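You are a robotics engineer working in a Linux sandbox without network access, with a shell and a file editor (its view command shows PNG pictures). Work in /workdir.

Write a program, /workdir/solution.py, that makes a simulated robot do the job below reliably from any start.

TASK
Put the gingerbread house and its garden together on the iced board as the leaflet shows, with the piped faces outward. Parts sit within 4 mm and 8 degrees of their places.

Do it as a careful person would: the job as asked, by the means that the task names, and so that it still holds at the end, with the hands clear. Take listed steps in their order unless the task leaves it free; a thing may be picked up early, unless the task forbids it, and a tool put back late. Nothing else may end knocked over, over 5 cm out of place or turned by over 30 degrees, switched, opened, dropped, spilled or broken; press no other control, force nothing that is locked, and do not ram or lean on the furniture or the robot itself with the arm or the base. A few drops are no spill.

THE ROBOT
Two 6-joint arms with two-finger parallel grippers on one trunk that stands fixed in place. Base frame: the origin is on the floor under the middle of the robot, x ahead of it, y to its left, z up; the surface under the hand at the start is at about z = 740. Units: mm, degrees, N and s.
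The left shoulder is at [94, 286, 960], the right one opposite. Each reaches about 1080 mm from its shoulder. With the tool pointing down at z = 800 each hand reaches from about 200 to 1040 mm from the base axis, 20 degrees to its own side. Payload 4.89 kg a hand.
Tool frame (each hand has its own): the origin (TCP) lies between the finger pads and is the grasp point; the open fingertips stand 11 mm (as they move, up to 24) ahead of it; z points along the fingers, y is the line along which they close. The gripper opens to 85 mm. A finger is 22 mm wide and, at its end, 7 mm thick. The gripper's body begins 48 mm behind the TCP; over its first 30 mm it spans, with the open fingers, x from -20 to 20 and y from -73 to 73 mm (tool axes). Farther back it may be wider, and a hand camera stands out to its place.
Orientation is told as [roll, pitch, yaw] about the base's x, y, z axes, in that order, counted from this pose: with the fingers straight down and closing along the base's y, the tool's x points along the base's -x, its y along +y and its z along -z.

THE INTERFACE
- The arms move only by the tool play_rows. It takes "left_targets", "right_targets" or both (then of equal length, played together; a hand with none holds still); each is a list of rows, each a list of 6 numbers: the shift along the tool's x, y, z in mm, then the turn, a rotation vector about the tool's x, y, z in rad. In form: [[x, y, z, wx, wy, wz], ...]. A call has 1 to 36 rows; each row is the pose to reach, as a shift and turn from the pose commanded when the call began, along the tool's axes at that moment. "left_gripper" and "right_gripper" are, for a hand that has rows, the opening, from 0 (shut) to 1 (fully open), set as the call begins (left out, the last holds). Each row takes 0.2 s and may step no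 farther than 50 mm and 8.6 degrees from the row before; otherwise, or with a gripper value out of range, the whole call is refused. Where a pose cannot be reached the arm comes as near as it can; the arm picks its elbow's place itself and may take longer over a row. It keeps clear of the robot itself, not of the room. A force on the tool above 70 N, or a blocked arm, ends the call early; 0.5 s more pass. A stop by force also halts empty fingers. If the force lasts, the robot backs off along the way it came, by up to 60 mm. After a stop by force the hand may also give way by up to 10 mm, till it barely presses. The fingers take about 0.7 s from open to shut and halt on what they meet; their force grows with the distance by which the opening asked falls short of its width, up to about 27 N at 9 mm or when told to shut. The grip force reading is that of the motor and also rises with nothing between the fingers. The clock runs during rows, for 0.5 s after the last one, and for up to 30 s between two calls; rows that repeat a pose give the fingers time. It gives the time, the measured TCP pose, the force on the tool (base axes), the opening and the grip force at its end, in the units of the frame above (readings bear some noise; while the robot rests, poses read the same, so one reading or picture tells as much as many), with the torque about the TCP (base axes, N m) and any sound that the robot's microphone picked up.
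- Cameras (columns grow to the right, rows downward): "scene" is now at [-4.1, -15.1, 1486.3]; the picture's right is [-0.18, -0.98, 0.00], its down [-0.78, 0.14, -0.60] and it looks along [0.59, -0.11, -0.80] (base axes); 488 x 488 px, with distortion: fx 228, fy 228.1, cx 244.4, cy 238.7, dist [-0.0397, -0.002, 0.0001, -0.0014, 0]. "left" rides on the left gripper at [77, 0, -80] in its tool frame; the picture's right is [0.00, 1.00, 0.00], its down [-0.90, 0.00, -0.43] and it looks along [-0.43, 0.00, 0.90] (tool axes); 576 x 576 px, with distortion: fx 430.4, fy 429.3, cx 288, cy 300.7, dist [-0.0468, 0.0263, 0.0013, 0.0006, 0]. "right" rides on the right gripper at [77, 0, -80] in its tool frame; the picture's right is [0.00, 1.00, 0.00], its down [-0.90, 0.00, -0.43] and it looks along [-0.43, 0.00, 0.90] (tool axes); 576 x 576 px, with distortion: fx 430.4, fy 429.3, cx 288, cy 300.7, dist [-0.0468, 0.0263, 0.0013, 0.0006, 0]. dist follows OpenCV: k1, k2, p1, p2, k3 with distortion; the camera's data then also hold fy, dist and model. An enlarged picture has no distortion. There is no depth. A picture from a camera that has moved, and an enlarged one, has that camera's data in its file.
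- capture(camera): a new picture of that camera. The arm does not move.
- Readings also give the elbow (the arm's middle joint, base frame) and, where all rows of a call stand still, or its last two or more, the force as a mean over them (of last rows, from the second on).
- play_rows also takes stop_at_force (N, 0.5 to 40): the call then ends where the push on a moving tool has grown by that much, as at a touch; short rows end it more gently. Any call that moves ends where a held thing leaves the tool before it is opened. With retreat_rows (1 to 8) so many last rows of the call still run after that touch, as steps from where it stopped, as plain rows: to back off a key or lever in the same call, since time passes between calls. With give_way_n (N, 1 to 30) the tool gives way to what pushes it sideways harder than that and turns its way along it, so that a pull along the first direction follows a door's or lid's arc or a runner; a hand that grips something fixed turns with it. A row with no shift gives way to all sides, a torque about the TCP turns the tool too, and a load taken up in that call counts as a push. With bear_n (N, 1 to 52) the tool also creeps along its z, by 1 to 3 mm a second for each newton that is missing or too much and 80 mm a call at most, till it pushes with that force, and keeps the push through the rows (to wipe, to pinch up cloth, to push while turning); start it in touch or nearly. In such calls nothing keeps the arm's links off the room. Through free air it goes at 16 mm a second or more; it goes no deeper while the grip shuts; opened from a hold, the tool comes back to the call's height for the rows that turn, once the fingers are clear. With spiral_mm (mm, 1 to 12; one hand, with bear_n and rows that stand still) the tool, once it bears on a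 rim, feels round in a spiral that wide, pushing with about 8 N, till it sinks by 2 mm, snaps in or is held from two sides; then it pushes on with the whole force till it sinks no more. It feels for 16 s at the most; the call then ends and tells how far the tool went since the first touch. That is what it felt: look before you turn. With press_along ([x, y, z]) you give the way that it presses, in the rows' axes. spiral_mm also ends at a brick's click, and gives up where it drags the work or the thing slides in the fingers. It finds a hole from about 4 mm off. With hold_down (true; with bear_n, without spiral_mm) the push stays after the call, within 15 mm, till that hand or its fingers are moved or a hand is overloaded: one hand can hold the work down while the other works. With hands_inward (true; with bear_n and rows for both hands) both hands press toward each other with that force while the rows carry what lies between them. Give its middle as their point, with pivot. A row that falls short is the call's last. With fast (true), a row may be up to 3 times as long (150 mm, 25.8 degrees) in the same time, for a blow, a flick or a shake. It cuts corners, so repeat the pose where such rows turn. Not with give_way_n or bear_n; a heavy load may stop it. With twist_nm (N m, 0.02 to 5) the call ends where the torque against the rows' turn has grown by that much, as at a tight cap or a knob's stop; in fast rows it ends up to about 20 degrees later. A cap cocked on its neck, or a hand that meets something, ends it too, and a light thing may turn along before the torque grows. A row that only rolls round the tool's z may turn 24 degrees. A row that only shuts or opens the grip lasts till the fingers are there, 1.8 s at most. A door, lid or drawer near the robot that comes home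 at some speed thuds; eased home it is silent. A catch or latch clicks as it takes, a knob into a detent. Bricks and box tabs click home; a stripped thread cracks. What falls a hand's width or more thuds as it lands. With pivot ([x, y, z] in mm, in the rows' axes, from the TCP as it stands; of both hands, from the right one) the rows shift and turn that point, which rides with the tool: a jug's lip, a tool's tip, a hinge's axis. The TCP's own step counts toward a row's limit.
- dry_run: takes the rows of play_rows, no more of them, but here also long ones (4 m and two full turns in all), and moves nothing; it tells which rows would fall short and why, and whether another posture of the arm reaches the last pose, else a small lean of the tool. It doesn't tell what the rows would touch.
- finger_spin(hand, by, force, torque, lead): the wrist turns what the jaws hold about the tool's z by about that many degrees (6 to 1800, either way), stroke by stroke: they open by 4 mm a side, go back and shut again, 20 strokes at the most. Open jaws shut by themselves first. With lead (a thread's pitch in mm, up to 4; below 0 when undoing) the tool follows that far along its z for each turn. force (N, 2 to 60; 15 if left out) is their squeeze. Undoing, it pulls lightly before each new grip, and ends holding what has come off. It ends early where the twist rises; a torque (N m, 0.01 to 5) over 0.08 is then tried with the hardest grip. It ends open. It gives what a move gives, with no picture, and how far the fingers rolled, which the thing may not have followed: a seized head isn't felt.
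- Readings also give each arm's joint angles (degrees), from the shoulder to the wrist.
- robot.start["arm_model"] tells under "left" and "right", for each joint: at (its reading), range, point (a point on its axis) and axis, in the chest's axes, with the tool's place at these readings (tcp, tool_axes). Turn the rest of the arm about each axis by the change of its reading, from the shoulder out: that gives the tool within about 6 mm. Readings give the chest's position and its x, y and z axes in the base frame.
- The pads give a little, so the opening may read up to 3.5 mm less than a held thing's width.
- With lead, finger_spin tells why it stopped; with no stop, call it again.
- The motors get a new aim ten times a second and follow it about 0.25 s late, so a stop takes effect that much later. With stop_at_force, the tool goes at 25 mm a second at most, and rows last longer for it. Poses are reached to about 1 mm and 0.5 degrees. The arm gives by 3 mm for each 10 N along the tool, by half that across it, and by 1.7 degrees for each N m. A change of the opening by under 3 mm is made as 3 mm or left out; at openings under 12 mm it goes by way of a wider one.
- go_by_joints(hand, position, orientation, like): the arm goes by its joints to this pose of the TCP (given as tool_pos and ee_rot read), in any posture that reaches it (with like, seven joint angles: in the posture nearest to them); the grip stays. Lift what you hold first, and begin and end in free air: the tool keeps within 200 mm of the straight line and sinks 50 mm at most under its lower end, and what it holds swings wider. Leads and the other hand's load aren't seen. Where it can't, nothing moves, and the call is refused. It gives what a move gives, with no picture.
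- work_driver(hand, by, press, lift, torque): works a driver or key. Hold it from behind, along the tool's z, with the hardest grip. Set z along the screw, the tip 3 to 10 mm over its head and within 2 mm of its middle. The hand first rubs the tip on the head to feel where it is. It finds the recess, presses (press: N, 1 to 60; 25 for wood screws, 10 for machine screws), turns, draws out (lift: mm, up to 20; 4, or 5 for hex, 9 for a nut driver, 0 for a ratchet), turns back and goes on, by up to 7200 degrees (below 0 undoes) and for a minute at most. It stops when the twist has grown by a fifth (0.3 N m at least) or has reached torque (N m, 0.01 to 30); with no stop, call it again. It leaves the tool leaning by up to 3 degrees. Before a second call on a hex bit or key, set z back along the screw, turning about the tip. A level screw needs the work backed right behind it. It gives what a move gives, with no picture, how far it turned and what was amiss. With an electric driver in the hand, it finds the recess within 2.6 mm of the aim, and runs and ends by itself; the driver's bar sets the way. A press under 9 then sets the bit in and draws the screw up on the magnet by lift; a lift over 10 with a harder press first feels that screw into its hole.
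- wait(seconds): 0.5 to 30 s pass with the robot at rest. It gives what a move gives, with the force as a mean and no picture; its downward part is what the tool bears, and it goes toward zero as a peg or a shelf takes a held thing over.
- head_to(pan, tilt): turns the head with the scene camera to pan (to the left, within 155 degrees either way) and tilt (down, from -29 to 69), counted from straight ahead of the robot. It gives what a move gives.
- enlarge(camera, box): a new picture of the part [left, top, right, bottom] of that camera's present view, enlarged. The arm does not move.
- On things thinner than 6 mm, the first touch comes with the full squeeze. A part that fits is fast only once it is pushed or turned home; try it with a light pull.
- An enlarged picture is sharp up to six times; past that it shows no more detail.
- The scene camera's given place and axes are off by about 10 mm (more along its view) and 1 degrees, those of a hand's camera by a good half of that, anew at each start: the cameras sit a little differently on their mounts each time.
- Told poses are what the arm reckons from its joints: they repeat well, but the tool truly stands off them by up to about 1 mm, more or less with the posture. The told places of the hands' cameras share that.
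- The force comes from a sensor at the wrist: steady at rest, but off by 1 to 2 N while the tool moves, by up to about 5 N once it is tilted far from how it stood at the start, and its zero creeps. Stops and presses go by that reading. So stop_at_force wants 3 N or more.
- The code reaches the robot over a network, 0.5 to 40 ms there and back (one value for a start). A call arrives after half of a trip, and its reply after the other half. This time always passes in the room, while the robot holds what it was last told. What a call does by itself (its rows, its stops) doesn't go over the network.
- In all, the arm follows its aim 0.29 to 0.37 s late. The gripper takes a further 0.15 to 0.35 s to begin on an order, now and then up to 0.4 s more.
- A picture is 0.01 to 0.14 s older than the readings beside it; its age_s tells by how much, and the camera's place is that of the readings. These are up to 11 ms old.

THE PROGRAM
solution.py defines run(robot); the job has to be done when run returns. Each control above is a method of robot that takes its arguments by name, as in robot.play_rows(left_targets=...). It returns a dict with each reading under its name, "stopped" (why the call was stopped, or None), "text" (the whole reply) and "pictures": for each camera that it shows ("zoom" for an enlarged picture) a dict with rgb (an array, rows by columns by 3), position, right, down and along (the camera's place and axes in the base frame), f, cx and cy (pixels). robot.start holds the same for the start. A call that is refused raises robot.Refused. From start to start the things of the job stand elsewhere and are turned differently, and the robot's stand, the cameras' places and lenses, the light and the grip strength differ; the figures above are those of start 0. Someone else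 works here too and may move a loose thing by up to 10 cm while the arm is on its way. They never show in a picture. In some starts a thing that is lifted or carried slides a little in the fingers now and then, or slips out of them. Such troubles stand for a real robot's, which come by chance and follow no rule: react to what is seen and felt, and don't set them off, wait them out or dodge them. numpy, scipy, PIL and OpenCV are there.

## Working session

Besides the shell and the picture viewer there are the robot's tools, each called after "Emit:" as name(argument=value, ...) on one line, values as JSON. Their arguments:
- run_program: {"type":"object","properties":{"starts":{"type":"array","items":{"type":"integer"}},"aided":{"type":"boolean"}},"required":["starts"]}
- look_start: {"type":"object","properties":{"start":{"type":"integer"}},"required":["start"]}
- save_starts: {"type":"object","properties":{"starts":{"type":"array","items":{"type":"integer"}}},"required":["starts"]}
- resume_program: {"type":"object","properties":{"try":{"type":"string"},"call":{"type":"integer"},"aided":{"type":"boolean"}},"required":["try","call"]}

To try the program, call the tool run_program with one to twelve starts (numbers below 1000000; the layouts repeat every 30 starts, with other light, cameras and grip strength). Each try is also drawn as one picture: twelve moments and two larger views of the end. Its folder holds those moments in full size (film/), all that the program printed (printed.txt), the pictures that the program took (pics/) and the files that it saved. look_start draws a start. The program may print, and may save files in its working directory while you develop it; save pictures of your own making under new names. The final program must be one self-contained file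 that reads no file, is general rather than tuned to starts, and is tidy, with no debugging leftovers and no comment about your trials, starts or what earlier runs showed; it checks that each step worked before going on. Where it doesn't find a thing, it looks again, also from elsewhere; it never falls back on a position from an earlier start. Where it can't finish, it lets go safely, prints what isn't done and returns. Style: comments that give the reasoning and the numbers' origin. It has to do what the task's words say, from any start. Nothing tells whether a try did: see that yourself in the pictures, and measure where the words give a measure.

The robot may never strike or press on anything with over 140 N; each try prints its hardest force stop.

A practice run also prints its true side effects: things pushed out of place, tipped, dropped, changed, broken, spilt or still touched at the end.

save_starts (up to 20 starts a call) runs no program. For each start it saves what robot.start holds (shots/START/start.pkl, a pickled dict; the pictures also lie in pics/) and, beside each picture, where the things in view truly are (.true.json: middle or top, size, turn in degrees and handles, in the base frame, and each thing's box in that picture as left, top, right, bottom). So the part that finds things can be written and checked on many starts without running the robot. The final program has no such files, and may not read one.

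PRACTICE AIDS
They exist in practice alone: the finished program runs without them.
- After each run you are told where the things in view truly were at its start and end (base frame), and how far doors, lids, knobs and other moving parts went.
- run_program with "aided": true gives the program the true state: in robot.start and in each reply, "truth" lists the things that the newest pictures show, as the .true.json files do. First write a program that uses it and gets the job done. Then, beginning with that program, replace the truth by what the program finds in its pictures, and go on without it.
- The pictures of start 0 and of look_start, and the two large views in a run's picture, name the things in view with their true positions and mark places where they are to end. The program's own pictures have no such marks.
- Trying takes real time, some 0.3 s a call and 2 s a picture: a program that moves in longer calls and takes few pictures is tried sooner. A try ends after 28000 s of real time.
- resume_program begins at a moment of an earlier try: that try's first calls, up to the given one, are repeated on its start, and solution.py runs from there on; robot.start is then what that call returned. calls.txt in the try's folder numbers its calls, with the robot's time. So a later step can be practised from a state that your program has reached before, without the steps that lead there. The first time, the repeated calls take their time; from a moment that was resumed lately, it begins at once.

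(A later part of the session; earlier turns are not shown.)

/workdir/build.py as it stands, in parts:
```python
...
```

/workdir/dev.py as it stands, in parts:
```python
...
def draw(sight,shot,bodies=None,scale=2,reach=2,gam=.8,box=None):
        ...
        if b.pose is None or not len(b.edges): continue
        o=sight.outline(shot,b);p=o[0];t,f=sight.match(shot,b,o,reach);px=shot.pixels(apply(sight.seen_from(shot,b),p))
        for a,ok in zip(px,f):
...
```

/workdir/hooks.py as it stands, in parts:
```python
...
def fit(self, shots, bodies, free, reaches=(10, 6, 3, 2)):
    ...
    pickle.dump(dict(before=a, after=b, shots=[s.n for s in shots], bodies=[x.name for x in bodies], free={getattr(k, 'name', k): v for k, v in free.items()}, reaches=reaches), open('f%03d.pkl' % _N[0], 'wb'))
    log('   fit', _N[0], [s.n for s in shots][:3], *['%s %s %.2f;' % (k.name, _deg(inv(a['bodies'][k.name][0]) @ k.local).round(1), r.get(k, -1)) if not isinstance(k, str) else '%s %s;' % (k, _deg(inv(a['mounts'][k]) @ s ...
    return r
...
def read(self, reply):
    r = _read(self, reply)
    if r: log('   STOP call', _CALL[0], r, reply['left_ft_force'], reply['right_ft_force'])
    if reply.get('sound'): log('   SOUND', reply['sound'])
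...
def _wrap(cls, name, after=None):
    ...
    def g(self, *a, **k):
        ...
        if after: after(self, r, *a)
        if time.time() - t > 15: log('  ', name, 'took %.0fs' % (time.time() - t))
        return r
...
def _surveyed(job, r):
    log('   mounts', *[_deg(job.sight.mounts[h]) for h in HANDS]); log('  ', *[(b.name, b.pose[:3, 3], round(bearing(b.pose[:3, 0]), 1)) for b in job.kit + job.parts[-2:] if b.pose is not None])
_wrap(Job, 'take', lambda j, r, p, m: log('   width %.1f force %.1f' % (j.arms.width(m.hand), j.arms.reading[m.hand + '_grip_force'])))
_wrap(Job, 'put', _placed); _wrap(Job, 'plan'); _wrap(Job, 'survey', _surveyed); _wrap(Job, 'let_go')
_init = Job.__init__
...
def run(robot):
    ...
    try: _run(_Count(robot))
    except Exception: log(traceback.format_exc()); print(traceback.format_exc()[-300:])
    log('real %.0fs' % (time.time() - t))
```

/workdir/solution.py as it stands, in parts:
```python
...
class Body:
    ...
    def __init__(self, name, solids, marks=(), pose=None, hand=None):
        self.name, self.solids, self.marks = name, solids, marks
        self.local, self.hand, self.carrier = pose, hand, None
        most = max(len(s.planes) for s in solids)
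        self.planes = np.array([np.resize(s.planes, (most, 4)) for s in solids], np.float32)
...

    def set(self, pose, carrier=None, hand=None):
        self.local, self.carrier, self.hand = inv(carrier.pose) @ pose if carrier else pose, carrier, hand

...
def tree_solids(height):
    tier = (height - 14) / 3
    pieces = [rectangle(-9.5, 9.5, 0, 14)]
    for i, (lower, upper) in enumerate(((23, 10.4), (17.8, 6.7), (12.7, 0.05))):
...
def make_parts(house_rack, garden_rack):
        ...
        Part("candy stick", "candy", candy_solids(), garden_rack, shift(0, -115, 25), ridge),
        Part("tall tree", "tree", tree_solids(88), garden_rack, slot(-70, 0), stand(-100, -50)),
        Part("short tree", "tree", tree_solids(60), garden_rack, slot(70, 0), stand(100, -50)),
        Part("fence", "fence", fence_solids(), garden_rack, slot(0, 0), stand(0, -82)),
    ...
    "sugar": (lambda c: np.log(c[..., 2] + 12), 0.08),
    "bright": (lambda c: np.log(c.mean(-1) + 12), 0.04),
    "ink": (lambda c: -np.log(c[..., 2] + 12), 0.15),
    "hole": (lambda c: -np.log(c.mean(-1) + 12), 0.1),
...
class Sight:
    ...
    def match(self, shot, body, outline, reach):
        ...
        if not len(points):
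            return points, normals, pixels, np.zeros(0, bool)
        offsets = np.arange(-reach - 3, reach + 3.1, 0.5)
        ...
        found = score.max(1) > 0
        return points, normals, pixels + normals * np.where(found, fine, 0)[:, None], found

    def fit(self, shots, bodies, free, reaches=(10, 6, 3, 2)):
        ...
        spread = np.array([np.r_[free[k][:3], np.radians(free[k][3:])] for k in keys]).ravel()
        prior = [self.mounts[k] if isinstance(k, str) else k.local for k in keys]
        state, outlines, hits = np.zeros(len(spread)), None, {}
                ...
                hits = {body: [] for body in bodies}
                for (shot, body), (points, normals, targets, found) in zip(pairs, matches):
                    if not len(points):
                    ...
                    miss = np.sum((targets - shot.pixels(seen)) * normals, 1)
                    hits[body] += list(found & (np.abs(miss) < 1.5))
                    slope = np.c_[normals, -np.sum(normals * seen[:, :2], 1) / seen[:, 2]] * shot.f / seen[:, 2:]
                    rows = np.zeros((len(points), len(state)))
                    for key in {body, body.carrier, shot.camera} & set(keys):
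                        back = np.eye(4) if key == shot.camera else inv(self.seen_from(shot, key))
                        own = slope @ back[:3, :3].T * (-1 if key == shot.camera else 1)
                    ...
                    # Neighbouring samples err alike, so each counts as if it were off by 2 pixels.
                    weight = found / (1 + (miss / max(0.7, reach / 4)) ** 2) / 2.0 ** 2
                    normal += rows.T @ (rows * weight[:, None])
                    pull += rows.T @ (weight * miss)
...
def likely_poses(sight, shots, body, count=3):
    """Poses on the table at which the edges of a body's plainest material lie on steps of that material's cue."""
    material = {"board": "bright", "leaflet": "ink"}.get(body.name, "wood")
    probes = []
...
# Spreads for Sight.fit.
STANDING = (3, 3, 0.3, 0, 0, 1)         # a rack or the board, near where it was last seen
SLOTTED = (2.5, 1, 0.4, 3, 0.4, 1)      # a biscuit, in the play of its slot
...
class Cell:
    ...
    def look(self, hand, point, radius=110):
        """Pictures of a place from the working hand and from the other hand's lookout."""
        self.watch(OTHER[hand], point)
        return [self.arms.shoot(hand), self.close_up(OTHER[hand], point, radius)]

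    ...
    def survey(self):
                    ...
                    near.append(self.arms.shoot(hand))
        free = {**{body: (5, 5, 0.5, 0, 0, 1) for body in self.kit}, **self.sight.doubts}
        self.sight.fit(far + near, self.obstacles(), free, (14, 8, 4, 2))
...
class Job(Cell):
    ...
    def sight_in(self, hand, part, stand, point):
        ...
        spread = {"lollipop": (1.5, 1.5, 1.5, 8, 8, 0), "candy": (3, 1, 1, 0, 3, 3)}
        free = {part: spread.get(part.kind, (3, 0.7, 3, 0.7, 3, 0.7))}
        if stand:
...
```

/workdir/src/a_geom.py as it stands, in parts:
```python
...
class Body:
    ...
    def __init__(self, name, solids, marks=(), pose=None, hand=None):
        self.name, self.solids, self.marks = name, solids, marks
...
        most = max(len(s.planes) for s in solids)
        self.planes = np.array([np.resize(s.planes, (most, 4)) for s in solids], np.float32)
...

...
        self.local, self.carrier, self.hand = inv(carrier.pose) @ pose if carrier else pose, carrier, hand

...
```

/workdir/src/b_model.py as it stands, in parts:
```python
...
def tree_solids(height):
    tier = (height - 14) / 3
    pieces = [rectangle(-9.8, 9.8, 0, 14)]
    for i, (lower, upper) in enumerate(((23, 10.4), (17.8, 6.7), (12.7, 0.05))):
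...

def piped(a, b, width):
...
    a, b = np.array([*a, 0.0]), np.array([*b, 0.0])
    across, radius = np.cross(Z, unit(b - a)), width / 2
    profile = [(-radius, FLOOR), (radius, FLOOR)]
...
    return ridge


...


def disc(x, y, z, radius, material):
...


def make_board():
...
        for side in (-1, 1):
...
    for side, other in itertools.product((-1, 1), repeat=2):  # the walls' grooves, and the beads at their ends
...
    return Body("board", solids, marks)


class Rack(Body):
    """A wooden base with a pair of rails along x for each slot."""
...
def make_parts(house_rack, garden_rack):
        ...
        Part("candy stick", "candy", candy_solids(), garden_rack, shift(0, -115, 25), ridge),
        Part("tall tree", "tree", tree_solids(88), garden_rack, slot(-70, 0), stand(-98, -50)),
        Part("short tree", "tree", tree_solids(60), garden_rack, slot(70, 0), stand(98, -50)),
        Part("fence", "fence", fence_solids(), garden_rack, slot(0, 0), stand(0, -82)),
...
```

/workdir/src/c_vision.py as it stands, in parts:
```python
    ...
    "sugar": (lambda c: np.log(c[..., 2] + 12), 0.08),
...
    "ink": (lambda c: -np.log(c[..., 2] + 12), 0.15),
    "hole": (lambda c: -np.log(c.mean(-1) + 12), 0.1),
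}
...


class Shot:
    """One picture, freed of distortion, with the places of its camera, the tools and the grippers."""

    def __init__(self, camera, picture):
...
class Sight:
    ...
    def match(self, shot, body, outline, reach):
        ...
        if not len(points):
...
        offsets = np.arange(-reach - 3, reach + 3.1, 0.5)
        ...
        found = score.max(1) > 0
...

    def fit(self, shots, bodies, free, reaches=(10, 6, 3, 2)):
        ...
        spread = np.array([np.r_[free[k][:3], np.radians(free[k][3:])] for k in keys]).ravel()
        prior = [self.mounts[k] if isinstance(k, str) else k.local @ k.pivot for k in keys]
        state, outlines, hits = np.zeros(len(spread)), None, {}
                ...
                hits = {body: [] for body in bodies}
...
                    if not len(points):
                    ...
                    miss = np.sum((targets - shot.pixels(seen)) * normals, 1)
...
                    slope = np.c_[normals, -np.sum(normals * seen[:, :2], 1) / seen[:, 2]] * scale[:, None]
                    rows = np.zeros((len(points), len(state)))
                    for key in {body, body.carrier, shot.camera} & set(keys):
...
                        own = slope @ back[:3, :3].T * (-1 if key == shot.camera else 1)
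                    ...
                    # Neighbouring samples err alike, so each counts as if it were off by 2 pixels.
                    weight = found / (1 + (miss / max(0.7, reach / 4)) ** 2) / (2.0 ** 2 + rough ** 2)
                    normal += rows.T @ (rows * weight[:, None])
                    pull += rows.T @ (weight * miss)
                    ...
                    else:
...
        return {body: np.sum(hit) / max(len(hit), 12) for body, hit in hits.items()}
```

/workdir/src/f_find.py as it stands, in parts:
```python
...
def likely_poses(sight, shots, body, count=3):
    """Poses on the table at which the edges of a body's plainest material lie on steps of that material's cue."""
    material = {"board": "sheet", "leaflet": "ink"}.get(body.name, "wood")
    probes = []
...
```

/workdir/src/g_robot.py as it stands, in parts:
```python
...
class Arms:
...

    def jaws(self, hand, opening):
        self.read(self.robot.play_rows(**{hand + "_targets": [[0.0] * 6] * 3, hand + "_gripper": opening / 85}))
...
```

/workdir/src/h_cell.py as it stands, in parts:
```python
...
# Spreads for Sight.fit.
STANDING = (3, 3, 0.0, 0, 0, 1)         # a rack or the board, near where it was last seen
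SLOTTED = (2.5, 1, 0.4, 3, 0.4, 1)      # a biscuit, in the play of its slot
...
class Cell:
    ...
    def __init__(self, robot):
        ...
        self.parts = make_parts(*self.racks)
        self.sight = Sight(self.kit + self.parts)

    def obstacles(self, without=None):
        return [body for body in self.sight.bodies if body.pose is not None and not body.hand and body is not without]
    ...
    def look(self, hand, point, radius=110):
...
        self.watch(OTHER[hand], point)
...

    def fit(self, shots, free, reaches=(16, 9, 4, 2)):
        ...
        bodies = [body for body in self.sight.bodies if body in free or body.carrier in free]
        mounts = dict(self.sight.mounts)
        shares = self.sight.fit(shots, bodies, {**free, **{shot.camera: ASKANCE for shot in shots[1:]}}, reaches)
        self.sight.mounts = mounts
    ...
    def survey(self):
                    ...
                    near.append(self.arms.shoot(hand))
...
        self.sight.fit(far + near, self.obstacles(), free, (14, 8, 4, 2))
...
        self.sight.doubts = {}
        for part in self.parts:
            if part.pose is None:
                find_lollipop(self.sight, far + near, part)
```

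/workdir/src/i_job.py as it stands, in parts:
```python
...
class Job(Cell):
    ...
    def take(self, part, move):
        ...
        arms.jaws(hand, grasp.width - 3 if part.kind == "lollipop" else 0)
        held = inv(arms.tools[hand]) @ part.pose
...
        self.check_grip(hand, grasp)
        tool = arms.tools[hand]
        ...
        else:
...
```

```bash
cd /workdir; python3 - <<'E'
p='src/b_model.py';s=open(p).read()
i=s.index('def piped');j=s.index('class Rack')
s=s[:i]+'''def piped(a, b, width):
    """A round-topped ridge of icing on the board. Shadows blur its foot and ends, so only its top is fitted."""
    a, b = np.array([*a, 0.0]), np.array([*b, 0.0])
    across, radius = np.cross(Z, unit(b - a)), width / 2
    profile = [(-radius, FLOOR), (radius, FLOOR)]
    profile += [(radius * np.cos(t), 26.1 - radius + radius * np.sin(t)) for t in np.linspace(0, np.pi, 9)]
    ridge = Solid([end + across * x + Z * z for end in (a, b) for x, z in profile], "icing", spacing=2.5)
    ridge.edges = ridge.edges[(np.abs(ridge.edges[:, 1] @ unit(b - a)) > 0.99) & (ridge.edges[:, 0, 2] > FLOOR + 1)]
    return ridge


def ring(x, y, z, radius, sides=24):
    return heading(np.arange(sides) * 360 / sides) * radius + (x, y, z)


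def disc(x, y, z, radius, material):
    return Solid(np.r_[ring(x, y, z - 0.02, radius), ring(x, y, z, radius)], material)


def make_board():
    solids = [block((-130, 130), (-105, 105), (0, FLOOR), "silver", fitted=False)]
    marks = [block((-128.3, 128.3), (-103.3, 103.3), (FLOOR - 0.02, FLOOR), "sheet")]
    for x, y, half in ((-98, -50, 13.1), (98, -50, 13.1), (0, -82, 31.1)):  # sockets of the trees and the fence
        for side in (-1, 1):
            solids.append(piped((x - half + 4, y + side * 6.65), (x + half - 4, y + side * 6.65), 5))
            solids.append(piped((x + side * half, y - 6.5), (x + side * half, y + 6.5), 5))
    for side, other in itertools.product((-1, 1), repeat=2):  # the walls' grooves, and the beads at their ends
        x, y = side * GABLE_SLOT, HOUSE + other * 65.2
        solids.append(piped((x + other * 7.15, HOUSE - 25), (x + other * 7.15, HOUSE + 25), 5.7))
        solids.append(Solid(np.r_[ring(x, y, FLOOR, 4, 12), ring(x, y, 21.5, 4, 12), ring(x, y, 24.1, 1.5, 12)],
                            "bead", fitted=False))
    for x in (-53, 53):  # the lollipops' sockets; a chamfer 1.8 mm wide leads into each hole
        solids.append(rod((x, -80, FLOOR), (x, -80, 28.2), 10, "socket", fitted=False))
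        marks += [disc(x, -80, 30, 10, "rim"), disc(x, -80, 28.3, 3.4, "hole")]
    return Body("board", solids, marks)


'''+s[j:]
s=s.replace("stand(-100, -50)","stand(-98, -50)").replace("stand(100, -50)","stand(98, -50)").replace("rectangle(-9.5, 9.5, 0, 14)","rectangle(-9.8, 9.8, 0, 14)")
open(p,'w').write(s)

p='src/c_vision.py';s=open(p).read()
s=s.replace('''    "bright": (lambda c: np.log(c.mean(-1) + 12), 0.04),
''','''    "sheet": (lambda c: np.log(c.mean(-1) + 12), 0.04),
    "icing": (lambda c: np.log(c.mean(-1) + 12), 0.04),
''')
s=s.replace('''

class Shot:''','''# How far (mm) a material's edges may seem to lie from their places: the sheet's silver rim may show dark or bright.
ROUGHNESS = {"sheet": 4.0, "wood": 1.0, "icing": 0.7, "rim": 0.7}


class Shot:''',1)
s=s.replace('''                for (shot, body), (points, normals, targets, found) in zip(pairs, matches):''','''                for (shot, body), (points, normals, material), (targets, found) in zip(pairs, outlines, matches):''')
s=s.replace("            return points, normals, pixels, np.zeros(0, bool)","            return pixels, np.zeros(0, bool)")
s=s.replace("        return points, normals, pixels + normals * np.where(found, fine, 0)[:, None], found","        return pixels + normals * np.where(found, fine, 0)[:, None], found")
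s=s.replace('''                    hits[body] += list(found & (np.abs(miss) < 1.5))
''','''                    scale = shot.f / seen[:, 2]  # pixels to the mm
                    rough = sum(mm * (material == name) for name, mm in ROUGHNESS.items()) * scale
                    hits[body] += list((found & (np.abs(miss) < np.maximum(1.5, 0.6 * scale)))[rough < 8])
''')
s=s.replace("/ seen[:, 2]] * shot.f / seen[:, 2:]","/ seen[:, 2]] * scale[:, None]")
s=s.replace("back = np.eye(4) if key == shot.camera else inv(self.seen_from(shot, key))","back = np.eye(4) if key == shot.camera else inv(self.seen_from(shot, key) @ key.pivot)")
s=s.replace("/ 2.0 ** 2\n","/ (2.0 ** 2 + rough ** 2)\n")
s=s.replace("else k.local for k in keys]","else k.local @ k.pivot for k in keys]")
s=s.replace("key.local = moved","key.local = moved @ inv(key.pivot)")
open(p,'w').write(s)

p='src/a_geom.py';s=open(p).read()
s=s.replace("        self.local, self.hand, self.carrier = pose, hand, None\n","        self.set(pose, hand=hand)\n")
s=s.replace('''    def set(self, pose, carrier=None, hand=None):
''','''    def set(self, pose, carrier=None, hand=None, pivot=(0, 0, 0)):
        """`pivot` is the point of the body about which it may have turned."""
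        self.pivot = shift(pivot)
''')
open(p,'w').write(s)
p='src/f_find.py';s=open(p).read()
s=s.replace('{"board": "bright"','{"board": "sheet"')
open(p,'w').write(s)

p='src/h_cell.py';s=open(p).read()
s=s.replace('''        return [self.arms.shoot(hand), self.close_up(OTHER[hand], point, radius)]''','''        return [self.arms.shoot(hand), self.close_up(OTHER[hand], point, radius), self.close_up("scene", point, radius)]''')
s=s.replace('''"""Pictures of a place from the working hand and from the other hand's lookout."""''','''"""Pictures of a place from the working hand, from the other hand's lookout and from the head."""''')
s=s.replace('''        self.sight.fit(far + near, self.obstacles(), free, (14, 8, 4, 2))
''','''        self.watch(HANDS[0], self.board.pose[:3, 3])
        self.sight.fit(far + near, self.obstacles(), free, (14, 8, 4, 2))
        for radius in (900, 400):  # the head's camera is first aimed roughly, on a wide picture
            head = [self.close_up("scene", self.board.pose[:3, 3], radius)]
            self.sight.fit(head, self.obstacles(), {"scene": self.sight.doubts["scene"]}, (14, 9, 6, 4, 2))
''')
s=s.replace("free = {**{body: (5, 5, 0.5, 0, 0, 1) for body in self.kit}, **self.sight.doubts}","free = {**{body: (5, 5, 0.15, 0, 0, 1) for body in self.kit}, **{hand: self.sight.doubts[hand] for hand in HANDS}}")
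s=s.replace("STANDING = (3, 3, 0.3, 0, 0, 1) ","STANDING = (3, 3, 0.0, 0, 0, 1) ")
open(p,'w').write(s)

p='src/i_job.py';s=open(p).read()
s=s.replace('''        held = inv(arms.tools[hand]) @ part.pose
        part.set(shift(0, -apply(held, (0, 0, 0) if part.kind == "lollipop" else part.middle)[1], 0) @ held, hand=hand)
''','''        held = inv(arms.tools[hand]) @ part.pose
        pivot = np.zeros(3) if part.kind == "lollipop" else apply(inv(held), (0, 0, 12)) * (1, 0, 1)
        part.set(shift(0, -apply(held, pivot)[1], 0) @ held, hand=hand, pivot=pivot)
''')
s=s.replace("(3, 0.7, 3, 0.7, 3, 0.7))}","(1, 0.7, 1, 0.6, 0.8, 0.6))}")
open(p,'w').write(s)
s=open('dev.py').read()
s=s.replace("p,n,t,f=sight.match(shot,b,sight.outline(shot,b),reach);","o=sight.outline(shot,b);p=o[0];t,f=sight.match(shot,b,o,reach);")
open('dev.py','w').write(s)
E
cat > t.py <<'E'
from dev import *
# redo the survey fit of a run with the present model
S,B,sh,f=getfit(sys.argv[1],1,'before');K=S.bodies[:4]
for zs in(.15,2):
    free={b:(5,5,zs,0,0,1) for b in K};free.update({h:(6,6,8,.6,.6,.6) for h in HANDS})
    for b in K: b.local[2,3]=740
    r=S.fit(sh,S.bodies[:14],free,(14,8,4,2));print(*[deg(S.mounts[h]) for h in HANDS],*[b.pose[:3,3] for b in K],np.array(list(r.values())))
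for b in S.bodies[:14]:
    R={}
    for i,k in enumerate(sh):
        o=S.outline(k,b);t,fo=S.match(k,b,o,2)
        if not len(t): continue
        m=np.sum((t-k.pixels(apply(S.seen_from(k,b),o[0])))*o[1],1)
        for mat in set(o[2]): R.setdefault(str(mat),[[],[]])[i>=6].extend(m[fo&(o[2]==mat)])
    print(b.name,{m:[round(float(np.median(x)),2) for x in v if len(x)] for m,v in R.items()})
E
export OMP_NUM_THREADS=1 OPENBLAS_NUM_THREADS=1; python3 t.py 016_start0
```

```text
[-0.7  -1.73  2.61  0.08  0.4  -0.1 ] [  1.69  -1.2  -11.02  -0.11   0.38   0.3 ] [710.63 -68.68 739.89] [ 733.12 -367.13  739.42] [720.19 256.65 739.69] [ 391.64 -125.06  740.29] [0.77 0.97 0.91 0.78 0.93 0.89 0.94 0.84 0.88 0.81 0.86 0.89 0.9  0.81]
[-0.7  -1.72  2.79  0.1   0.41 -0.13] [  1.81  -0.97 -10.07  -0.07   0.36   0.32] [710.92 -68.6  738.64] [ 733.23 -367.23  738.36] [720.25 256.58 739.11] [ 393.15 -124.89  743.21] [0.79 0.96 0.91 0.9  0.93 0.9  0.93 0.86 0.87 0.81 0.84 0.9  0.91 0.81]
board {'rim': [-0.09, -0.11], 'icing': [0.12, 0.03], 'sheet': [-0.51, 0.01], 'hole': [-0.11, -0.14]}
house rack {'wood': [-0.15, -0.29]}
garden rack {'rim': [-0.14, -0.11], 'hole': [-0.17, 0.01], 'wood': [-0.23, -0.17]}
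leaflet {'ink': [-0.15, -0.64], 'paper': [0.12, -0.04]}
right wall {'biscuit': [-0.03, -0.24]}
left wall {'biscuit': [-0.08, -0.13]}
door gable {'biscuit': [-0.08, -0.25]}
window gable {'biscuit': [-0.23, -0.08]}
right roof {'biscuit': [-0.21, 0.31]}
left roof {'biscuit': [-0.17, -0.02]}
candy stick {'sugar': [-0.11, -0.31]}
tall tree {'green': [-0.08, -0.02]}
short tree {'green': [0.22, 0.01]}
fence {'biscuit': [0.09, -0.14]}
```

```bash
cd /workdir; python3 - <<'E'
p='src/h_cell.py';s=open(p).read()
s=s.replace("(5, 5, 0.15, 0, 0, 1)","(5, 5, 0.3, 0, 0, 1)").replace("STANDING = (3, 3, 0.0, 0, 0, 1) ","STANDING = (3, 3, 0.5, 0, 0, 1) ")
s=s.replace('''        mounts = dict(self.sight.mounts)
''','''        for body in set(free) & set(self.kit):  # each posture's own error in height mustn't add up
            body.local[2, 3] = self.level
        mounts = dict(self.sight.mounts)
''')
s=s.replace('''        self.sight.doubts = {}
''','''        self.sight.doubts = {}
        self.level = np.mean([body.pose[2, 3] for body in self.kit[:3]])
''')
s=s.replace('''        self.sight = Sight(self.kit + self.parts)
''','''        self.sight = Sight(self.kit + self.parts)
        self.level = TABLE
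''')
open(p,'w').write(s)
p='src/i_job.py';s=open(p).read()
s=s.replace('''            short = arms.tools[hand][2, 3] - tool()[2, 3]
            if short < 2.5:
''','''            if part.kind == "lollipop":  # so lightly held, it would give way unfelt
                self.sight_in(hand, part, stand, point)
            elif attempt and arms.tools[hand][2, 3] - tool()[2, 3] > 2.5:
                arms.feel_in(hand)
            if arms.tools[hand][2, 3] - tool()[2, 3] < 2.5:
''')
open(p,'w').write(s)
p='src/g_robot.py';s=open(p).read()
s=s.replace('''    def jaws(''','''    def feel_in(self, hand):
        """Bear down lightly and feel round for the slot."""
        self.read(self.robot.play_rows(**{hand + "_targets": [[0.0] * 6] * 5}, bear_n=8, spiral_mm=3,
                                       press_along=(-self.tools[hand][2, :3]).tolist()))

    def jaws(''')
open(p,'w').write(s)
s=open('hooks.py').read()
s=s.replace("if r: log('   STOP call', _CALL[0], r,","if r: log('   STOP call', _CALL[0], r[:90],")
s=s.replace("_wrap(Job, 'let_go')","_wrap(Arms, 'feel_in', lambda a, r, h: log(a.reading['text'][:400]))")
s=s.replace("if not isinstance(k, str) else '%s %s;' % (k, _deg(inv(a['mounts'][k]) @ self.mounts[k]).round(2)) for k in free]","for k in free if not isinstance(k, str)]")
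s=s.replace("(b.name, b.pose[:3, 3], round(bearing(b.pose[:3, 0]), 1))","'%s %s %.1f;' % (b.name, b.pose[:3, 3].round(1), bearing(b.pose[:3, 0]))")
s=s.replace("        if time.time() - t > 15: log('  ', name, 'took %.0fs' % (time.time() - t))","        if time.time() - t > (10 if name == 'plan' else 80): log('  ', name, 'took %.0fs' % (time.time() - t))")
s=s.replace("print(traceback.format_exc()[-300:])","print(traceback.format_exc()[-90:])").replace("log(traceback.format_exc());","log(traceback.format_exc()[-600:]);")
open('hooks.py','w').write(s)
E
python3 build.py hooks.py; python3 -c "import solution"
```

```text
(no output)
```

Emit:
run_program(starts=[0,1,2,3])

```text
start 0: the program ran to its end; ended at 552 s after 375 calls; force stops 0; side effects: ginger fence broken; ginger fence is still touched; picture: runs/019_start0/film.png
truly, at the start (base frame, mm): iced cake board middle [709.0, -69.0, 755.0], turned 101.0 degrees; gingerbread wall middle [814.0, -331.0, 785.0], turned 114.0 degrees; door gable middle [704.0, -379.0, 812.0], turned 114.0 degrees; gingerbread roof middle [659.0, 254.0, 797.0], turned 91.0 degrees; gingerbread wall middle [759.0, -355.0, 785.0], turned 114.0 degrees; window gable middle [649.0, -403.0, 812.0], turned 114.0 degrees; gingerbread roof middle [599.0, 253.0, 797.0], turned 91.0 degrees; tall tree biscuit middle [721.0, 185.0, 794.0], turned 91.0 degrees; short tree biscuit middle [718.0, 325.0, 780.0], turned 91.0 degrees; red lollipop middle [533.0, 270.0, 748.0], turned 9.0 degrees; yellow lollipop middle [899.0, 149.0, 748.0], turned -58.0 degrees; candy stick middle [834.0, 257.0, 765.0], turned 91.0 degrees; leaflet middle [392.0, -126.0, 873.0], turned 94.0 degrees; biscuit rack middle [732.0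, -367.0, 751.0], turned 114.0 degrees; biscuit rack middle [719.0, 255.0, 752.0], turned 91.0 degrees
truly, at the end (base frame, mm): iced cake board middle [708.0, -70.0, 755.0], turned 101.0 degrees; gingerbread wall middle [672.0, -36.0, 791.0], turned -170.0 degrees; door gable middle [719.0, -69.0, 818.0], turned 100.0 degrees; gingerbread roof middle [675.0, -40.0, 849.0], turned -170.0 degrees; gingerbread wall middle [688.0, -115.0, 791.0], turned 11.0 degrees; window gable middle [641.0, -83.0, 818.0], turned -79.0 degrees; gingerbread roof middle [687.0, -111.0, 849.0], turned 10.0 degrees; tall tree biscuit middle [776.0, -157.0, 800.0], turned 101.0 degrees; short tree biscuit middle [738.0, 37.0, 786.0], turned 100.0 degrees; gingerbread fence middle [719.0, 256.0, 768.0], turned 91.0 degrees; red lollipop middle [533.0, 270.0, 748.0], turned 9.0 degrees; yellow lollipop middle [899.0, 149.0, 748.0], turned -58.0 degrees; candy stick middle [680.0, -76.0, 887.0], turned -170.0 degrees; biscuit rack middle [719.0, 255.0, 752.0], turned 91.0 degrees
the expected width")
<run_path>.Mishap: the left hand holds nothing of the expected width

start 1: the program ran to its end; ended at 516 s after 356 calls; force stops 0; side effects: ginger fence is still touched; picture: runs/019_start1/film.png
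truly, at the start (base frame, mm): iced cake board middle [815.0, -231.0, 755.0], turned 78.0 degrees; gingerbread wall middle [859.0, -512.0, 785.0], turned 80.0 degrees; door gable middle [741.0, -491.0, 812.0], turned 80.0 degrees; gingerbread roof middle [677.0, 94.0, 797.0], turned 89.0 degrees; gingerbread wall middle [800.0, -501.0, 785.0], turned 80.0 degrees; window gable middle [682.0, -480.0, 812.0], turned 80.0 degrees; gingerbread roof middle [617.0, 95.0, 797.0], turned 89.0 degrees; tall tree biscuit middle [736.0, 23.0, 794.0], turned 89.0 degrees; short tree biscuit middle [738.0, 163.0, 780.0], turned 89.0 degrees; gingerbread fence middle [737.0, 93.0, 768.0], turned 89.0 degrees; red lollipop middle [646.0, -10.0, 754.0], turned -129.0 degrees; yellow lollipop middle [798.0, -61.0, 748.0], turned 178.0 degrees; candy stick middle [852.0, 91.0, 765.0], turned 89.0 degrees; leaflet middle [454.0, -248.0, 873.0], turned 85.0 degrees; biscuit rack middle [770.0, -496.0, 751.0], turned 80.0 degrees; biscuit rack middle [737.0, 93.0, 752.0], turned 89.0 degrees
truly, at the end (base frame, mm): iced cake board middle [815.0, -231.0, 755.0], turned 78.0 degrees; gingerbread wall middle [794.0, -186.0, 791.0], turned 169.0 degrees; door gable middle [824.0, -234.0, 819.0], turned 78.0 degrees; gingerbread roof middle [793.0, -191.0, 849.0], turned 169.0 degrees; gingerbread wall middle [778.0, -264.0, 791.0], turned -11.0 degrees; window gable middle [747.0, -218.0, 819.0], turned -102.0 degrees; tall tree biscuit middle [843.0, -337.0, 800.0], turned 78.0 degrees; short tree biscuit middle [883.0, -145.0, 786.0], turned 78.0 degrees; gingerbread fence middle [737.0, 92.0, 768.0], turned 89.0 degrees; red lollipop middle [646.0, -10.0, 754.0], turned -129.0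 degrees; yellow lollipop middle [798.0, -61.0, 748.0], turned 178.0 degrees; biscuit rack middle [737.0, 93.0, 752.0], turned 89.0 degrees; leaflet middle [454.0, -248.0, 873.0], turned 85.0 degrees
he expected width")
<run_path>.Mishap: the right hand holds nothing of the expected width

start 2: the program ran to its end; ended at 800 s after 551 calls; force stops 0; side effects: none; picture: runs/019_start2/film.png
truly, at the start (base frame, mm): iced cake board middle [858.0, -97.0, 755.0], turned -2.0 degrees; gingerbread wall middle [859.0, -391.0, 785.0], turned 61.0 degrees; door gable middle [754.0, -332.0, 812.0], turned 61.0 degrees; gingerbread roof middle [742.0, 169.0, 797.0], turned 79.0 degrees; gingerbread wall middle [806.0, -361.0, 785.0], turned 61.0 degrees; window gable middle [702.0, -302.0, 812.0], turned 61.0 degrees; gingerbread roof middle [683.0, 180.0, 797.0], turned 79.0 degrees; tall tree biscuit middle [788.0, 89.0, 794.0], turned 79.0 degrees; short tree biscuit middle [815.0, 226.0, 780.0], turned 79.0 degrees; gingerbread fence middle [801.0, 157.0, 768.0], turned 79.0 degrees; red lollipop middle [985.0, 156.0, 748.0], turned 68.0 degrees; yellow lollipop middle [831.0, 70.0, 758.0], turned -70.0 degrees; candy stick middle [914.0, 136.0, 765.0], turned 79.0 degrees; leaflet middle [514.0, -134.0, 873.0], turned 91.0 degrees; biscuit rack middle [780.0, -346.0, 751.0], turned 61.0 degrees; biscuit rack middle [801.0, 157.0, 752.0], turned 79.0 degrees
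truly, at the end (base frame, mm): iced cake board middle [858.0, -97.0, 755.0], turned -2.0 degrees; gingerbread wall middle [898.0, -68.0, 791.0], turned 89.0 degrees; door gable middle [857.0, -107.0, 818.0], turned -1.0 degrees; gingerbread roof middle [894.0, -67.0, 849.0], turned 89.0 degrees; gingerbread wall middle [818.0, -66.0, 791.0], turned -92.0 degrees; window gable middle [859.0, -26.0, 818.0], turned 179.0 degrees; gingerbread roof middle [821.0, -65.0, 849.0], turned -91.0 degrees; tall tree biscuit middle [758.0, -144.0, 800.0], turned -2.0 degrees; short tree biscuit middle [954.0, -149.0, 786.0], turned -1.0 degrees; gingerbread fence middle [855.0, -179.0, 774.0], turned -1.0 degrees; red lollipop middle [805.0, -174.0, 786.0], turned -159.0 degrees; yellow lollipop middle [923.0, -170.0, 764.0], turned 35.0 degrees; candy stick middle [858.0, -68.0, 887.0], turned 89.0 degrees; biscuit rack middle [780.0, -346.0, 751.0], turned 61.0 degrees; leaflet middle [514.0, -134.0, 873.0], turned 91.0 degrees; biscuit rack middle [801.0, 158.0, 752.0], turned 79.0 degrees

start 3: the program ran to its end; ended at 725 s after 517 calls; force stops 0; side effects: none; picture: runs/019_start3/film.png
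truly, at the start (base frame, mm): iced cake board middle [743.0, -91.0, 755.0], turned 93.0 degrees; gingerbread wall middle [865.0, -356.0, 785.0], turned 91.0 degrees; door gable middle [745.0, -359.0, 812.0], turned 91.0 degrees; gingerbread roof middle [688.0, 198.0, 797.0], turned 89.0 degrees; gingerbread wall middle [805.0, -357.0, 785.0], turned 91.0 degrees; window gable middle [685.0, -360.0, 812.0], turned 91.0 degrees; gingerbread roof middle [628.0, 200.0, 797.0], turned 89.0 degrees; tall tree biscuit middle [746.0, 127.0, 794.0], turned 89.0 degrees; short tree biscuit middle [750.0, 267.0, 780.0], turned 89.0 degrees; gingerbread fence middle [748.0, 197.0, 768.0], turned 89.0 degrees; red lollipop middle [751.0, 355.0, 748.0], turned -123.0 degrees; yellow lollipop middle [591.0, 212.0, 748.0], turned -27.0 degrees; candy stick middle [863.0, 194.0, 765.0], turned 89.0 degrees; leaflet middle [425.0, -20.0, 873.0], turned 95.0 degrees; biscuit rack middle [748.0, 197.0, 752.0], turned 89.0 degrees
truly, at the end (base frame, mm): iced cake board middle [743.0, -91.0, 755.0], turned 93.0 degrees; gingerbread wall middle [710.0, -52.0, 791.0], turned -177.0 degrees; door gable middle [752.0, -91.0, 818.0], turned 93.0 degrees; gingerbread roof middle [710.0, -57.0, 849.0], turned -177.0 degrees; gingerbread wall middle [714.0, -132.0, 791.0], turned 3.0 degrees; window gable middle [671.0, -95.0, 818.0], turned -87.0 degrees; gingerbread roof middle [716.0, -129.0, 849.0], turned 3.0 degrees; tall tree biscuit middle [799.0, -185.0, 800.0], turned 94.0 degrees; short tree biscuit middle [786.0, 10.0, 786.0], turned 94.0 degrees; gingerbread fence middle [825.0, -85.0, 774.0], turned 94.0 degrees; red lollipop middle [824.0, -126.0, 764.0], turned -105.0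 degrees; yellow lollipop middle [820.0, -33.0, 786.0], turned 45.0 degrees; candy stick middle [712.0, -93.0, 887.0], turned -177.0 degrees; biscuit rack middle [748.0, 197.0, 752.0], turned 89.0 degrees; leaflet middle [425.0, -20.0, 873.0], turned 95.0 degrees; biscuit rack middle [775.0, -358.0, 751.0], turned 91.0 degrees
```

```bash
cd /workdir; for r in runs/019_*; do echo $r; grep -v "fit \|^plan\|^put\|width" $r/log.txt | cut -c1-200; done
```

```text
runs/019_start0
survey call 0
   mounts [-0.59 -1.6   2.53  0.1   0.38 -0.13] [  2.21  -0.83 -10.61  -0.06   0.33   0.31]
   board [710.7 -68.6 739.5] 100.9; house rack [ 733.  -367.2  738.9] 113.6; garden rack [720.1 256.7 739.5] 91.1; leaflet [ 392.1 -124.8  741.1] 94.4; red lollipop [536.4 254.  749.6] 8.5; yellow lol
   survey took 146s
take call 47 right wall ('right', 'last', 'tilt 0/0')
   => off [-0.08 -0.24  0.12  0.39  0.02  0.18]
take call 77 left wall ('right', 'last', 'tilt 30/30')
   => off [-0.59  0.26  0.03 -1.02 -0.05 -0.13]
take call 110 door gable ('right', 'last', 'tilt 0/0')
   => off [-0.69 -1.02  0.88 -0.54 -0.1   0.21]
take call 143 window gable ('right', 'last', 'tilt 0/0')
   STOP call 174 stopped in row 7 (right hand): the force on the tool changed by as much as was asked; the  [-0.2, 0.2, 0.3] [0.1, 0.6, 0.4]
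   => off [-0.41  0.09  1.6   0.02 -0.13 -0.03]
take call 179 right roof ('right', 'last', 'tilt 15/46')
   => off [-2.41  0.79  1.16 -0.04  0.45 -0.39]
take call 215 left roof ('left', 'last', 'tilt 0/25')
   => off [ 0.02  0.82  0.34 -0.09  0.48 -0.6 ]
take call 251 candy stick ('left', 'last', 'tilt 0/0')
   => off [-0.91 -0.02  1.27 -0.   -0.03 -0.66]
take call 283 tall tree ('right', 'last', 'tilt 15/15')
   => off [ 0.4   0.9   0.84  0.27 -0.37  0.51]
take call 318 short tree ('left', 'last', 'tilt 15/15')
   STOP call 348 stopped in row 6 (left hand): the force on the tool changed by as much as was asked; the c [-0.7, 0.3, -0.2] [0.9, 0.5, -0.7]
   STOP call 358 stopped in row 6 (left hand): the force on the tool changed by as much as was asked; the c [-0.8, 0.7, -0.8] [0.7, 0.2, -0.5]
feel_in call 358 left
   STOP call 359 stopped in row 5 (left hand): it sank and bears again, or is held from two sides; the comm [-0.4, 0.3, 1.1] [1.1, 0.3, 0.1]
t: 529.3
left_tool_pos: [737.7, 41.0, 800.7]
left_ee_rot: [-1.0, 14.8, 100.0]
left_ft_force: [-0.4, 0.3, 1.1]
left_mean force: [-0.91, 0.56, 7.55]
left_torque: [0.0, -0.07, 0.02]
left_grip_force: 25.9
left_joint angles: [15.2, 46.4, 0.0, 79.8, 133.5, 77.0, 116.1]
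left_elbow: [355.1, 333.1, 1253.0]
right_tool_pos: [499.8, -408.5, 1293.7]
right_ee_rot: [-0.1, -26.3, 61.8]
rig
   => off [ 1.02  1.02 -0.39  0.84  0.25 -0.5 ]
take call 364 fence ('left', 'last', 'tilt 8/8')
, in run
    try: _run(_Count(robot))
         ~~~~^^^^^^^^^^^^^^^
  File "solution.py", line 1414, in run
    job.bring(part)
    ~~~~~~~~~^^^^^^
  File "solution.py", line 1406, in bring
    self.take(part, move)
    ~~~~~~~~~^^^^^^^^^^^^
  File "solution.py", line 1457, in g
    r = f(self, *a, **k)
  File "solution.py", line 1336, in take
    self.check_grip(hand, grasp)
    ~~~~~~~~~~~~~~~^^^^^^^^^^^^^
  File "solution.py", line 1344, in check_grip

real 785s
runs/019_start1
survey call 0
   mounts [ 1.8  -4.76  0.99 -0.02 -0.16 -0.17] [ 0.66 -1.09  5.02 -0.12  0.13 -0.65]
   board [ 814.7 -232.   739.2] 78.4; house rack [ 770.  -497.5  739.1] 79.9; garden rack [736.5  92.2 738.8] 89.1; leaflet [ 453.6 -249.4  740.7] 85.6; red lollipop [631.6  -0.8 760.3] 26.3; yellow l
   survey took 141s
take call 48 right wall ('right', 'last', 'tilt 0/0')
   => off [ 1.27 -1.05 -0.32 -0.36 -0.25  0.58]
take call 80 left wall ('right', 'last', 'tilt 30/30')
   => off [-0.04 -0.03 -0.17 -0.41  0.16  0.69]
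take call 113 door gable ('right', 'last', 'tilt 0/0')
   => off [-0.04  0.41  0.4  -0.59  0.09  0.3 ]
take call 144 window gable ('right', 'last', 'tilt 0/0')
   => off [ 0.91  1.47  0.16  0.95 -0.16  0.06]
take call 176 right roof ('right', 'last', 'tilt 0/45')
   STOP call 203 stopped in row 7 (right hand): the force on the tool changed by as much as was asked; the  [1.6, -0.8, -1.2] [0.6, 1.1, 2.2]
   => off [-0.33  1.1   1.    0.43 -0.05 -0.01]
take call 208 left roof ('right', 'last', 'tilt 0/25')
   => off [-0.86 -0.1   0.58 -0.05 -0.04  0.26]
take call 243 candy stick ('right', 'last', 'tilt 15/0')
   => off [-0.66  0.73  1.52 -0.   -0.25  0.05]
take call 277 tall tree ('right', 'last', 'tilt 15/15')
   => off [ 0.17  1.23 -0.33  0.07 -0.03 -0.27]
take call 310 short tree ('right', 'last', 'tilt 0/0')
   => off [ 0.02  0.63 -0.36 -0.72  0.26  0.84]
take call 344 fence ('right', 'last', 'tilt 8/8')
 in run
    try: _run(_Count(robot))
         ~~~~^^^^^^^^^^^^^^^
  File "solution.py", line 1414, in run
    job.bring(part)
    ~~~~~~~~~^^^^^^
  File "solution.py", line 1406, in bring
    self.take(part, move)
    ~~~~~~~~~^^^^^^^^^^^^
  File "solution.py", line 1457, in g
    r = f(self, *a, **k)
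  File "solution.py", line 1336, in take
    self.check_grip(hand, grasp)
    ~~~~~~~~~~~~~~~^^^^^^^^^^^^^
  File "solution.py", line 1344, in check_grip

real 724s
runs/019_start2
survey call 0
   mounts [-6.5  -4.35  2.3  -0.39  0.01  0.55] [-2.08  1.65 -9.02 -0.47  0.25 -0.39]
   board [856.2 -96.9 739.6] -1.5; house rack [ 779.8 -346.4  739.2] 60.9; garden rack [799.3 157.  739. ] 79.2; leaflet [ 511.8 -134.6  741.7] 91.0; red lollipop [999.6 149.7 750.2] 45.5; yellow loll
   survey took 147s
take call 47 right wall ('right', 'last', 'tilt 15/15')
   => off [-0.06 -0.15 -0.41 -0.7   0.05 -0.18]
take call 77 left wall ('right', 'last', 'tilt 29/30')
   => off [ 0.36  0.24 -0.35  1.    0.14  0.06]
take call 108 door gable ('right', 'last', 'tilt 0/0')
   => off [-0.18 -0.05 -0.21 -0.13  0.09  0.24]
take call 141 window gable ('right', 'last', 'tilt 15/15')
   => off [ 1.21 -0.59  0.3   0.03  0.02  0.33]
take call 177 right roof ('left', 'last', 'tilt 0/45')
   => off [ 1.28  5.38  0.41  2.73 -0.37  0.47]
take call 213 left roof ('left', 'last', 'tilt 45/48')
   => off [-1.13 -0.4  -0.02 -0.29 -0.26 -0.3 ]
take call 248 candy stick ('left', 'last', 'tilt 29/29')
   => off [-1.81  1.26  0.96 -0.    0.46  0.12]
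take call 278 tall tree ('left', 'last', 'tilt 15/15')
   STOP call 306 stopped in row 6 (left hand): the force on the tool changed by as much as was asked; the c [-0.1, 0.0, 1.5] [-0.2, 2.0, 0.9]
   STOP call 316 stopped in row 6 (left hand): the force on the tool changed by as much as was asked; the c [-0.3, -0.1, 1.5] [-0.2, 1.9, 1.3]
feel_in call 316 left
   STOP call 317 stopped in row 5 (left hand): it sank and bears again, or is held from two sides; the comm [-0.7, 0.0, 2.0] [-0.2, 1.4, 1.1]
t: 476.8
left_tool_pos: [750.1, -143.1, 819.9]
left_ee_rot: [-0.4, -16.3, -2.3]
left_ft_force: [-0.7, 0.0, 2.0]
left_mean force: [-1.06, 0.26, 7.3]
left_torque: [0.01, -0.06, 0.04]
left_grip_force: 22.4
left_joint angles: [32.7, 59.4, 0.0, 52.9, 126.7, 97.8, 29.3]
left_elbow: [364.0, 215.9, 1176.0]
right_tool_pos: [514.0, -418.2, 1292.9]
right_ee_rot: [0.2, -26.4, 51.9]
rig
   => off [ 0.46  0.71 -0.55 -0.02 -0.47 -0.38]
take call 322 short tree ('left', 'spare', 'tilt 0/0')
   STOP call 347 stopped in row 5 (left hand): the force on the tool changed by as much as was asked; the c [0.5, 0.2, 0.1] [0.0, 1.1, 1.1]
   STOP call 357 stopped in row 5 (left hand): the force on the tool changed by as much as was asked; the c [0.3, 0.0, 0.5] [-0.2, 0.8, 1.3]
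feel_in call 357 left
   STOP call 358 stopped in row 5 (left hand): it sank and bears again, or is held from two sides; the comm [0.6, 0.2, 1.2] [-0.1, 1.0, 2.0]
t: 523.0
left_tool_pos: [732.3, 123.8, 800.6]
left_ee_rot: [0.8, 0.0, 79.4]
left_ft_force: [0.6, 0.2, 1.2]
left_mean force: [-0.52, 0.52, 5.9]
left_torque: [-0.03, 0.0, 0.04]
left_grip_force: 22.5
left_joint angles: [13.2, 44.8, 0.0, 78.9, 122.9, 89.9, 92.6]
left_elbow: [349.9, 345.0, 1262.0]
right_tool_pos: [513.9, -418.1, 1292.6]
right_ee_rot: [0.2, -26.4, 51.9]
right_ft_
take call 363 short tree ('right', 'last', 'tilt 15/15')
   => off [-0.61  0.77  0.06 -0.34  0.03  0.6 ]
take call 400 fence ('right', 'last', 'tilt 30/30')
   => off [-0.48  0.84 -0.44  1.85 -0.04  0.19]
take call 436 red lollipop ('left', 'spare', 'tilt 20/22')
take call 476 red lollipop ('right', 'last', 'tilt 22/58')
   => off [  3.27   3.52  -0.03  -9.69   8.61 -59.77]
take call 514 yellow lollipop ('right', 'last', 'tilt 22/61')
   => off [   3.28   -1.99   -0.37    8.26   12.61 -134.31]
real 1144s
runs/019_start3
survey call 0
   mounts [ 3.89  2.61 -1.17 -0.17  0.03 -0.24] [ -0.26   1.03 -12.07  -0.53  -0.01  -0.04]
   board [743.1 -89.2 739.2] 93.3; house rack [ 776.2 -357.2  738.9] 91.6; garden rack [747.3 198.9 739.5] 89.0; leaflet [424.  -17.8 741. ] 95.0; red lollipop [734.7 367.7 751.1] 43.1; yellow lollipo
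   survey took 145s
take call 47 right wall ('right', 'last', 'tilt 0/0')
   STOP call 74 stopped in row 6 (right hand): the force on the tool changed by as much as was asked; the  [0.4, -1.1, 0.5] [-1.0, -0.4, 1.2]
   STOP call 84 stopped in row 8 (right hand): the force on the tool changed by as much as was asked; the  [0.3, -0.9, 0.6] [-0.1, -0.5, 0.8]
   => off [ 0.67 -0.92  0.68  0.22 -0.11  0.28]
take call 89 left wall ('right', 'last', 'tilt 15/15')
   => off [-0.7   2.26 -0.16  0.96  0.08  0.25]
take call 121 door gable ('right', 'last', 'tilt 0/0')
   => off [ 0.08 -0.24  0.41 -0.71  0.03 -0.2 ]
take call 154 window gable ('right', 'last', 'tilt 0/0')
   => off [-1.07 -1.46  0.9   0.37  0.11  0.26]
take call 187 right roof ('right', 'last', 'tilt 0/45')
   STOP call 216 stopped in row 7 (right hand): the force on the tool changed by as much as was asked; the  [0.3, -1.2, 0.9] [-1.6, -0.6, 2.7]
   => off [ 0.59  1.01  0.92 -0.3  -0.3   0.21]
take call 221 left roof ('left', 'last', 'tilt 0/25')
   => off [ 0.92  1.2   0.89 -0.32  0.24 -0.  ]
take call 255 candy stick ('left', 'last', 'tilt 0/0')
   => off [ 0.62 -0.09  1.47 -0.   -0.02 -0.12]
take call 288 tall tree ('right', 'last', 'tilt 15/15')
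   STOP call 319 stopped in row 6 (right hand): the force on the tool changed by as much as was asked; the  [0.7, -1.4, 0.5] [-1.5, -0.6, 1.5]
   STOP call 329 stopped in row 6 (right hand): the force on the tool changed by as much as was asked; the  [1.4, -1.2, 0.8] [-1.1, -0.5, 1.3]
feel_in call 329 right
   STOP call 330 stopped in row 5 (right hand): it sank and bears again, or is held from two sides; the com [1.0, -1.4, 1.0] [-0.6, -0.5, 1.5]
t: 478.6
left_tool_pos: [499.1, 404.2, 1308.6]
left_ee_rot: [0.1, -34.4, -62.7]
left_ft_force: [1.0, -1.4, 1.0]
left_mean force: [1.07, -1.17, 0.81]
left_torque: [0.27, 0.2, -0.05]
left_grip_force: 0.0
left_joint angles: [-35.7, -13.2, 0.0, 81.6, 62.8, 56.0, -100.1]
left_elbow: [-15.1, 358.2, 1374.1]
right_tool_pos: [799.4, -189.1, 820.0]
right_ee_rot: [-0.2, -14.7, 94.2]

   => off [ 0.61 -0.24 -0.18  0.46  0.03  0.62]
take call 335 short tree ('left', 'last', 'tilt 15/15')
   => off [ 0.25  0.14  0.12 -0.7   0.16 -0.47]
take call 370 fence ('left', 'last', 'tilt 37/37')
   => off [ 0.72  1.41  0.23  3.24  0.01 -0.45]
take call 403 red lollipop ('left', 'spare', 'tilt 23/58')
take call 441 red lollipop ('right', 'last', 'tilt 12/12')
   => off [   0.19    0.36   -0.81   -8.19   -3.4  -104.76]
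take call 480 yellow lollipop ('left', 'last', 'tilt 29/54')
   => off [ 0.61 -0.46 -0.16 -0.18  3.09 14.76]
real 1051s
```

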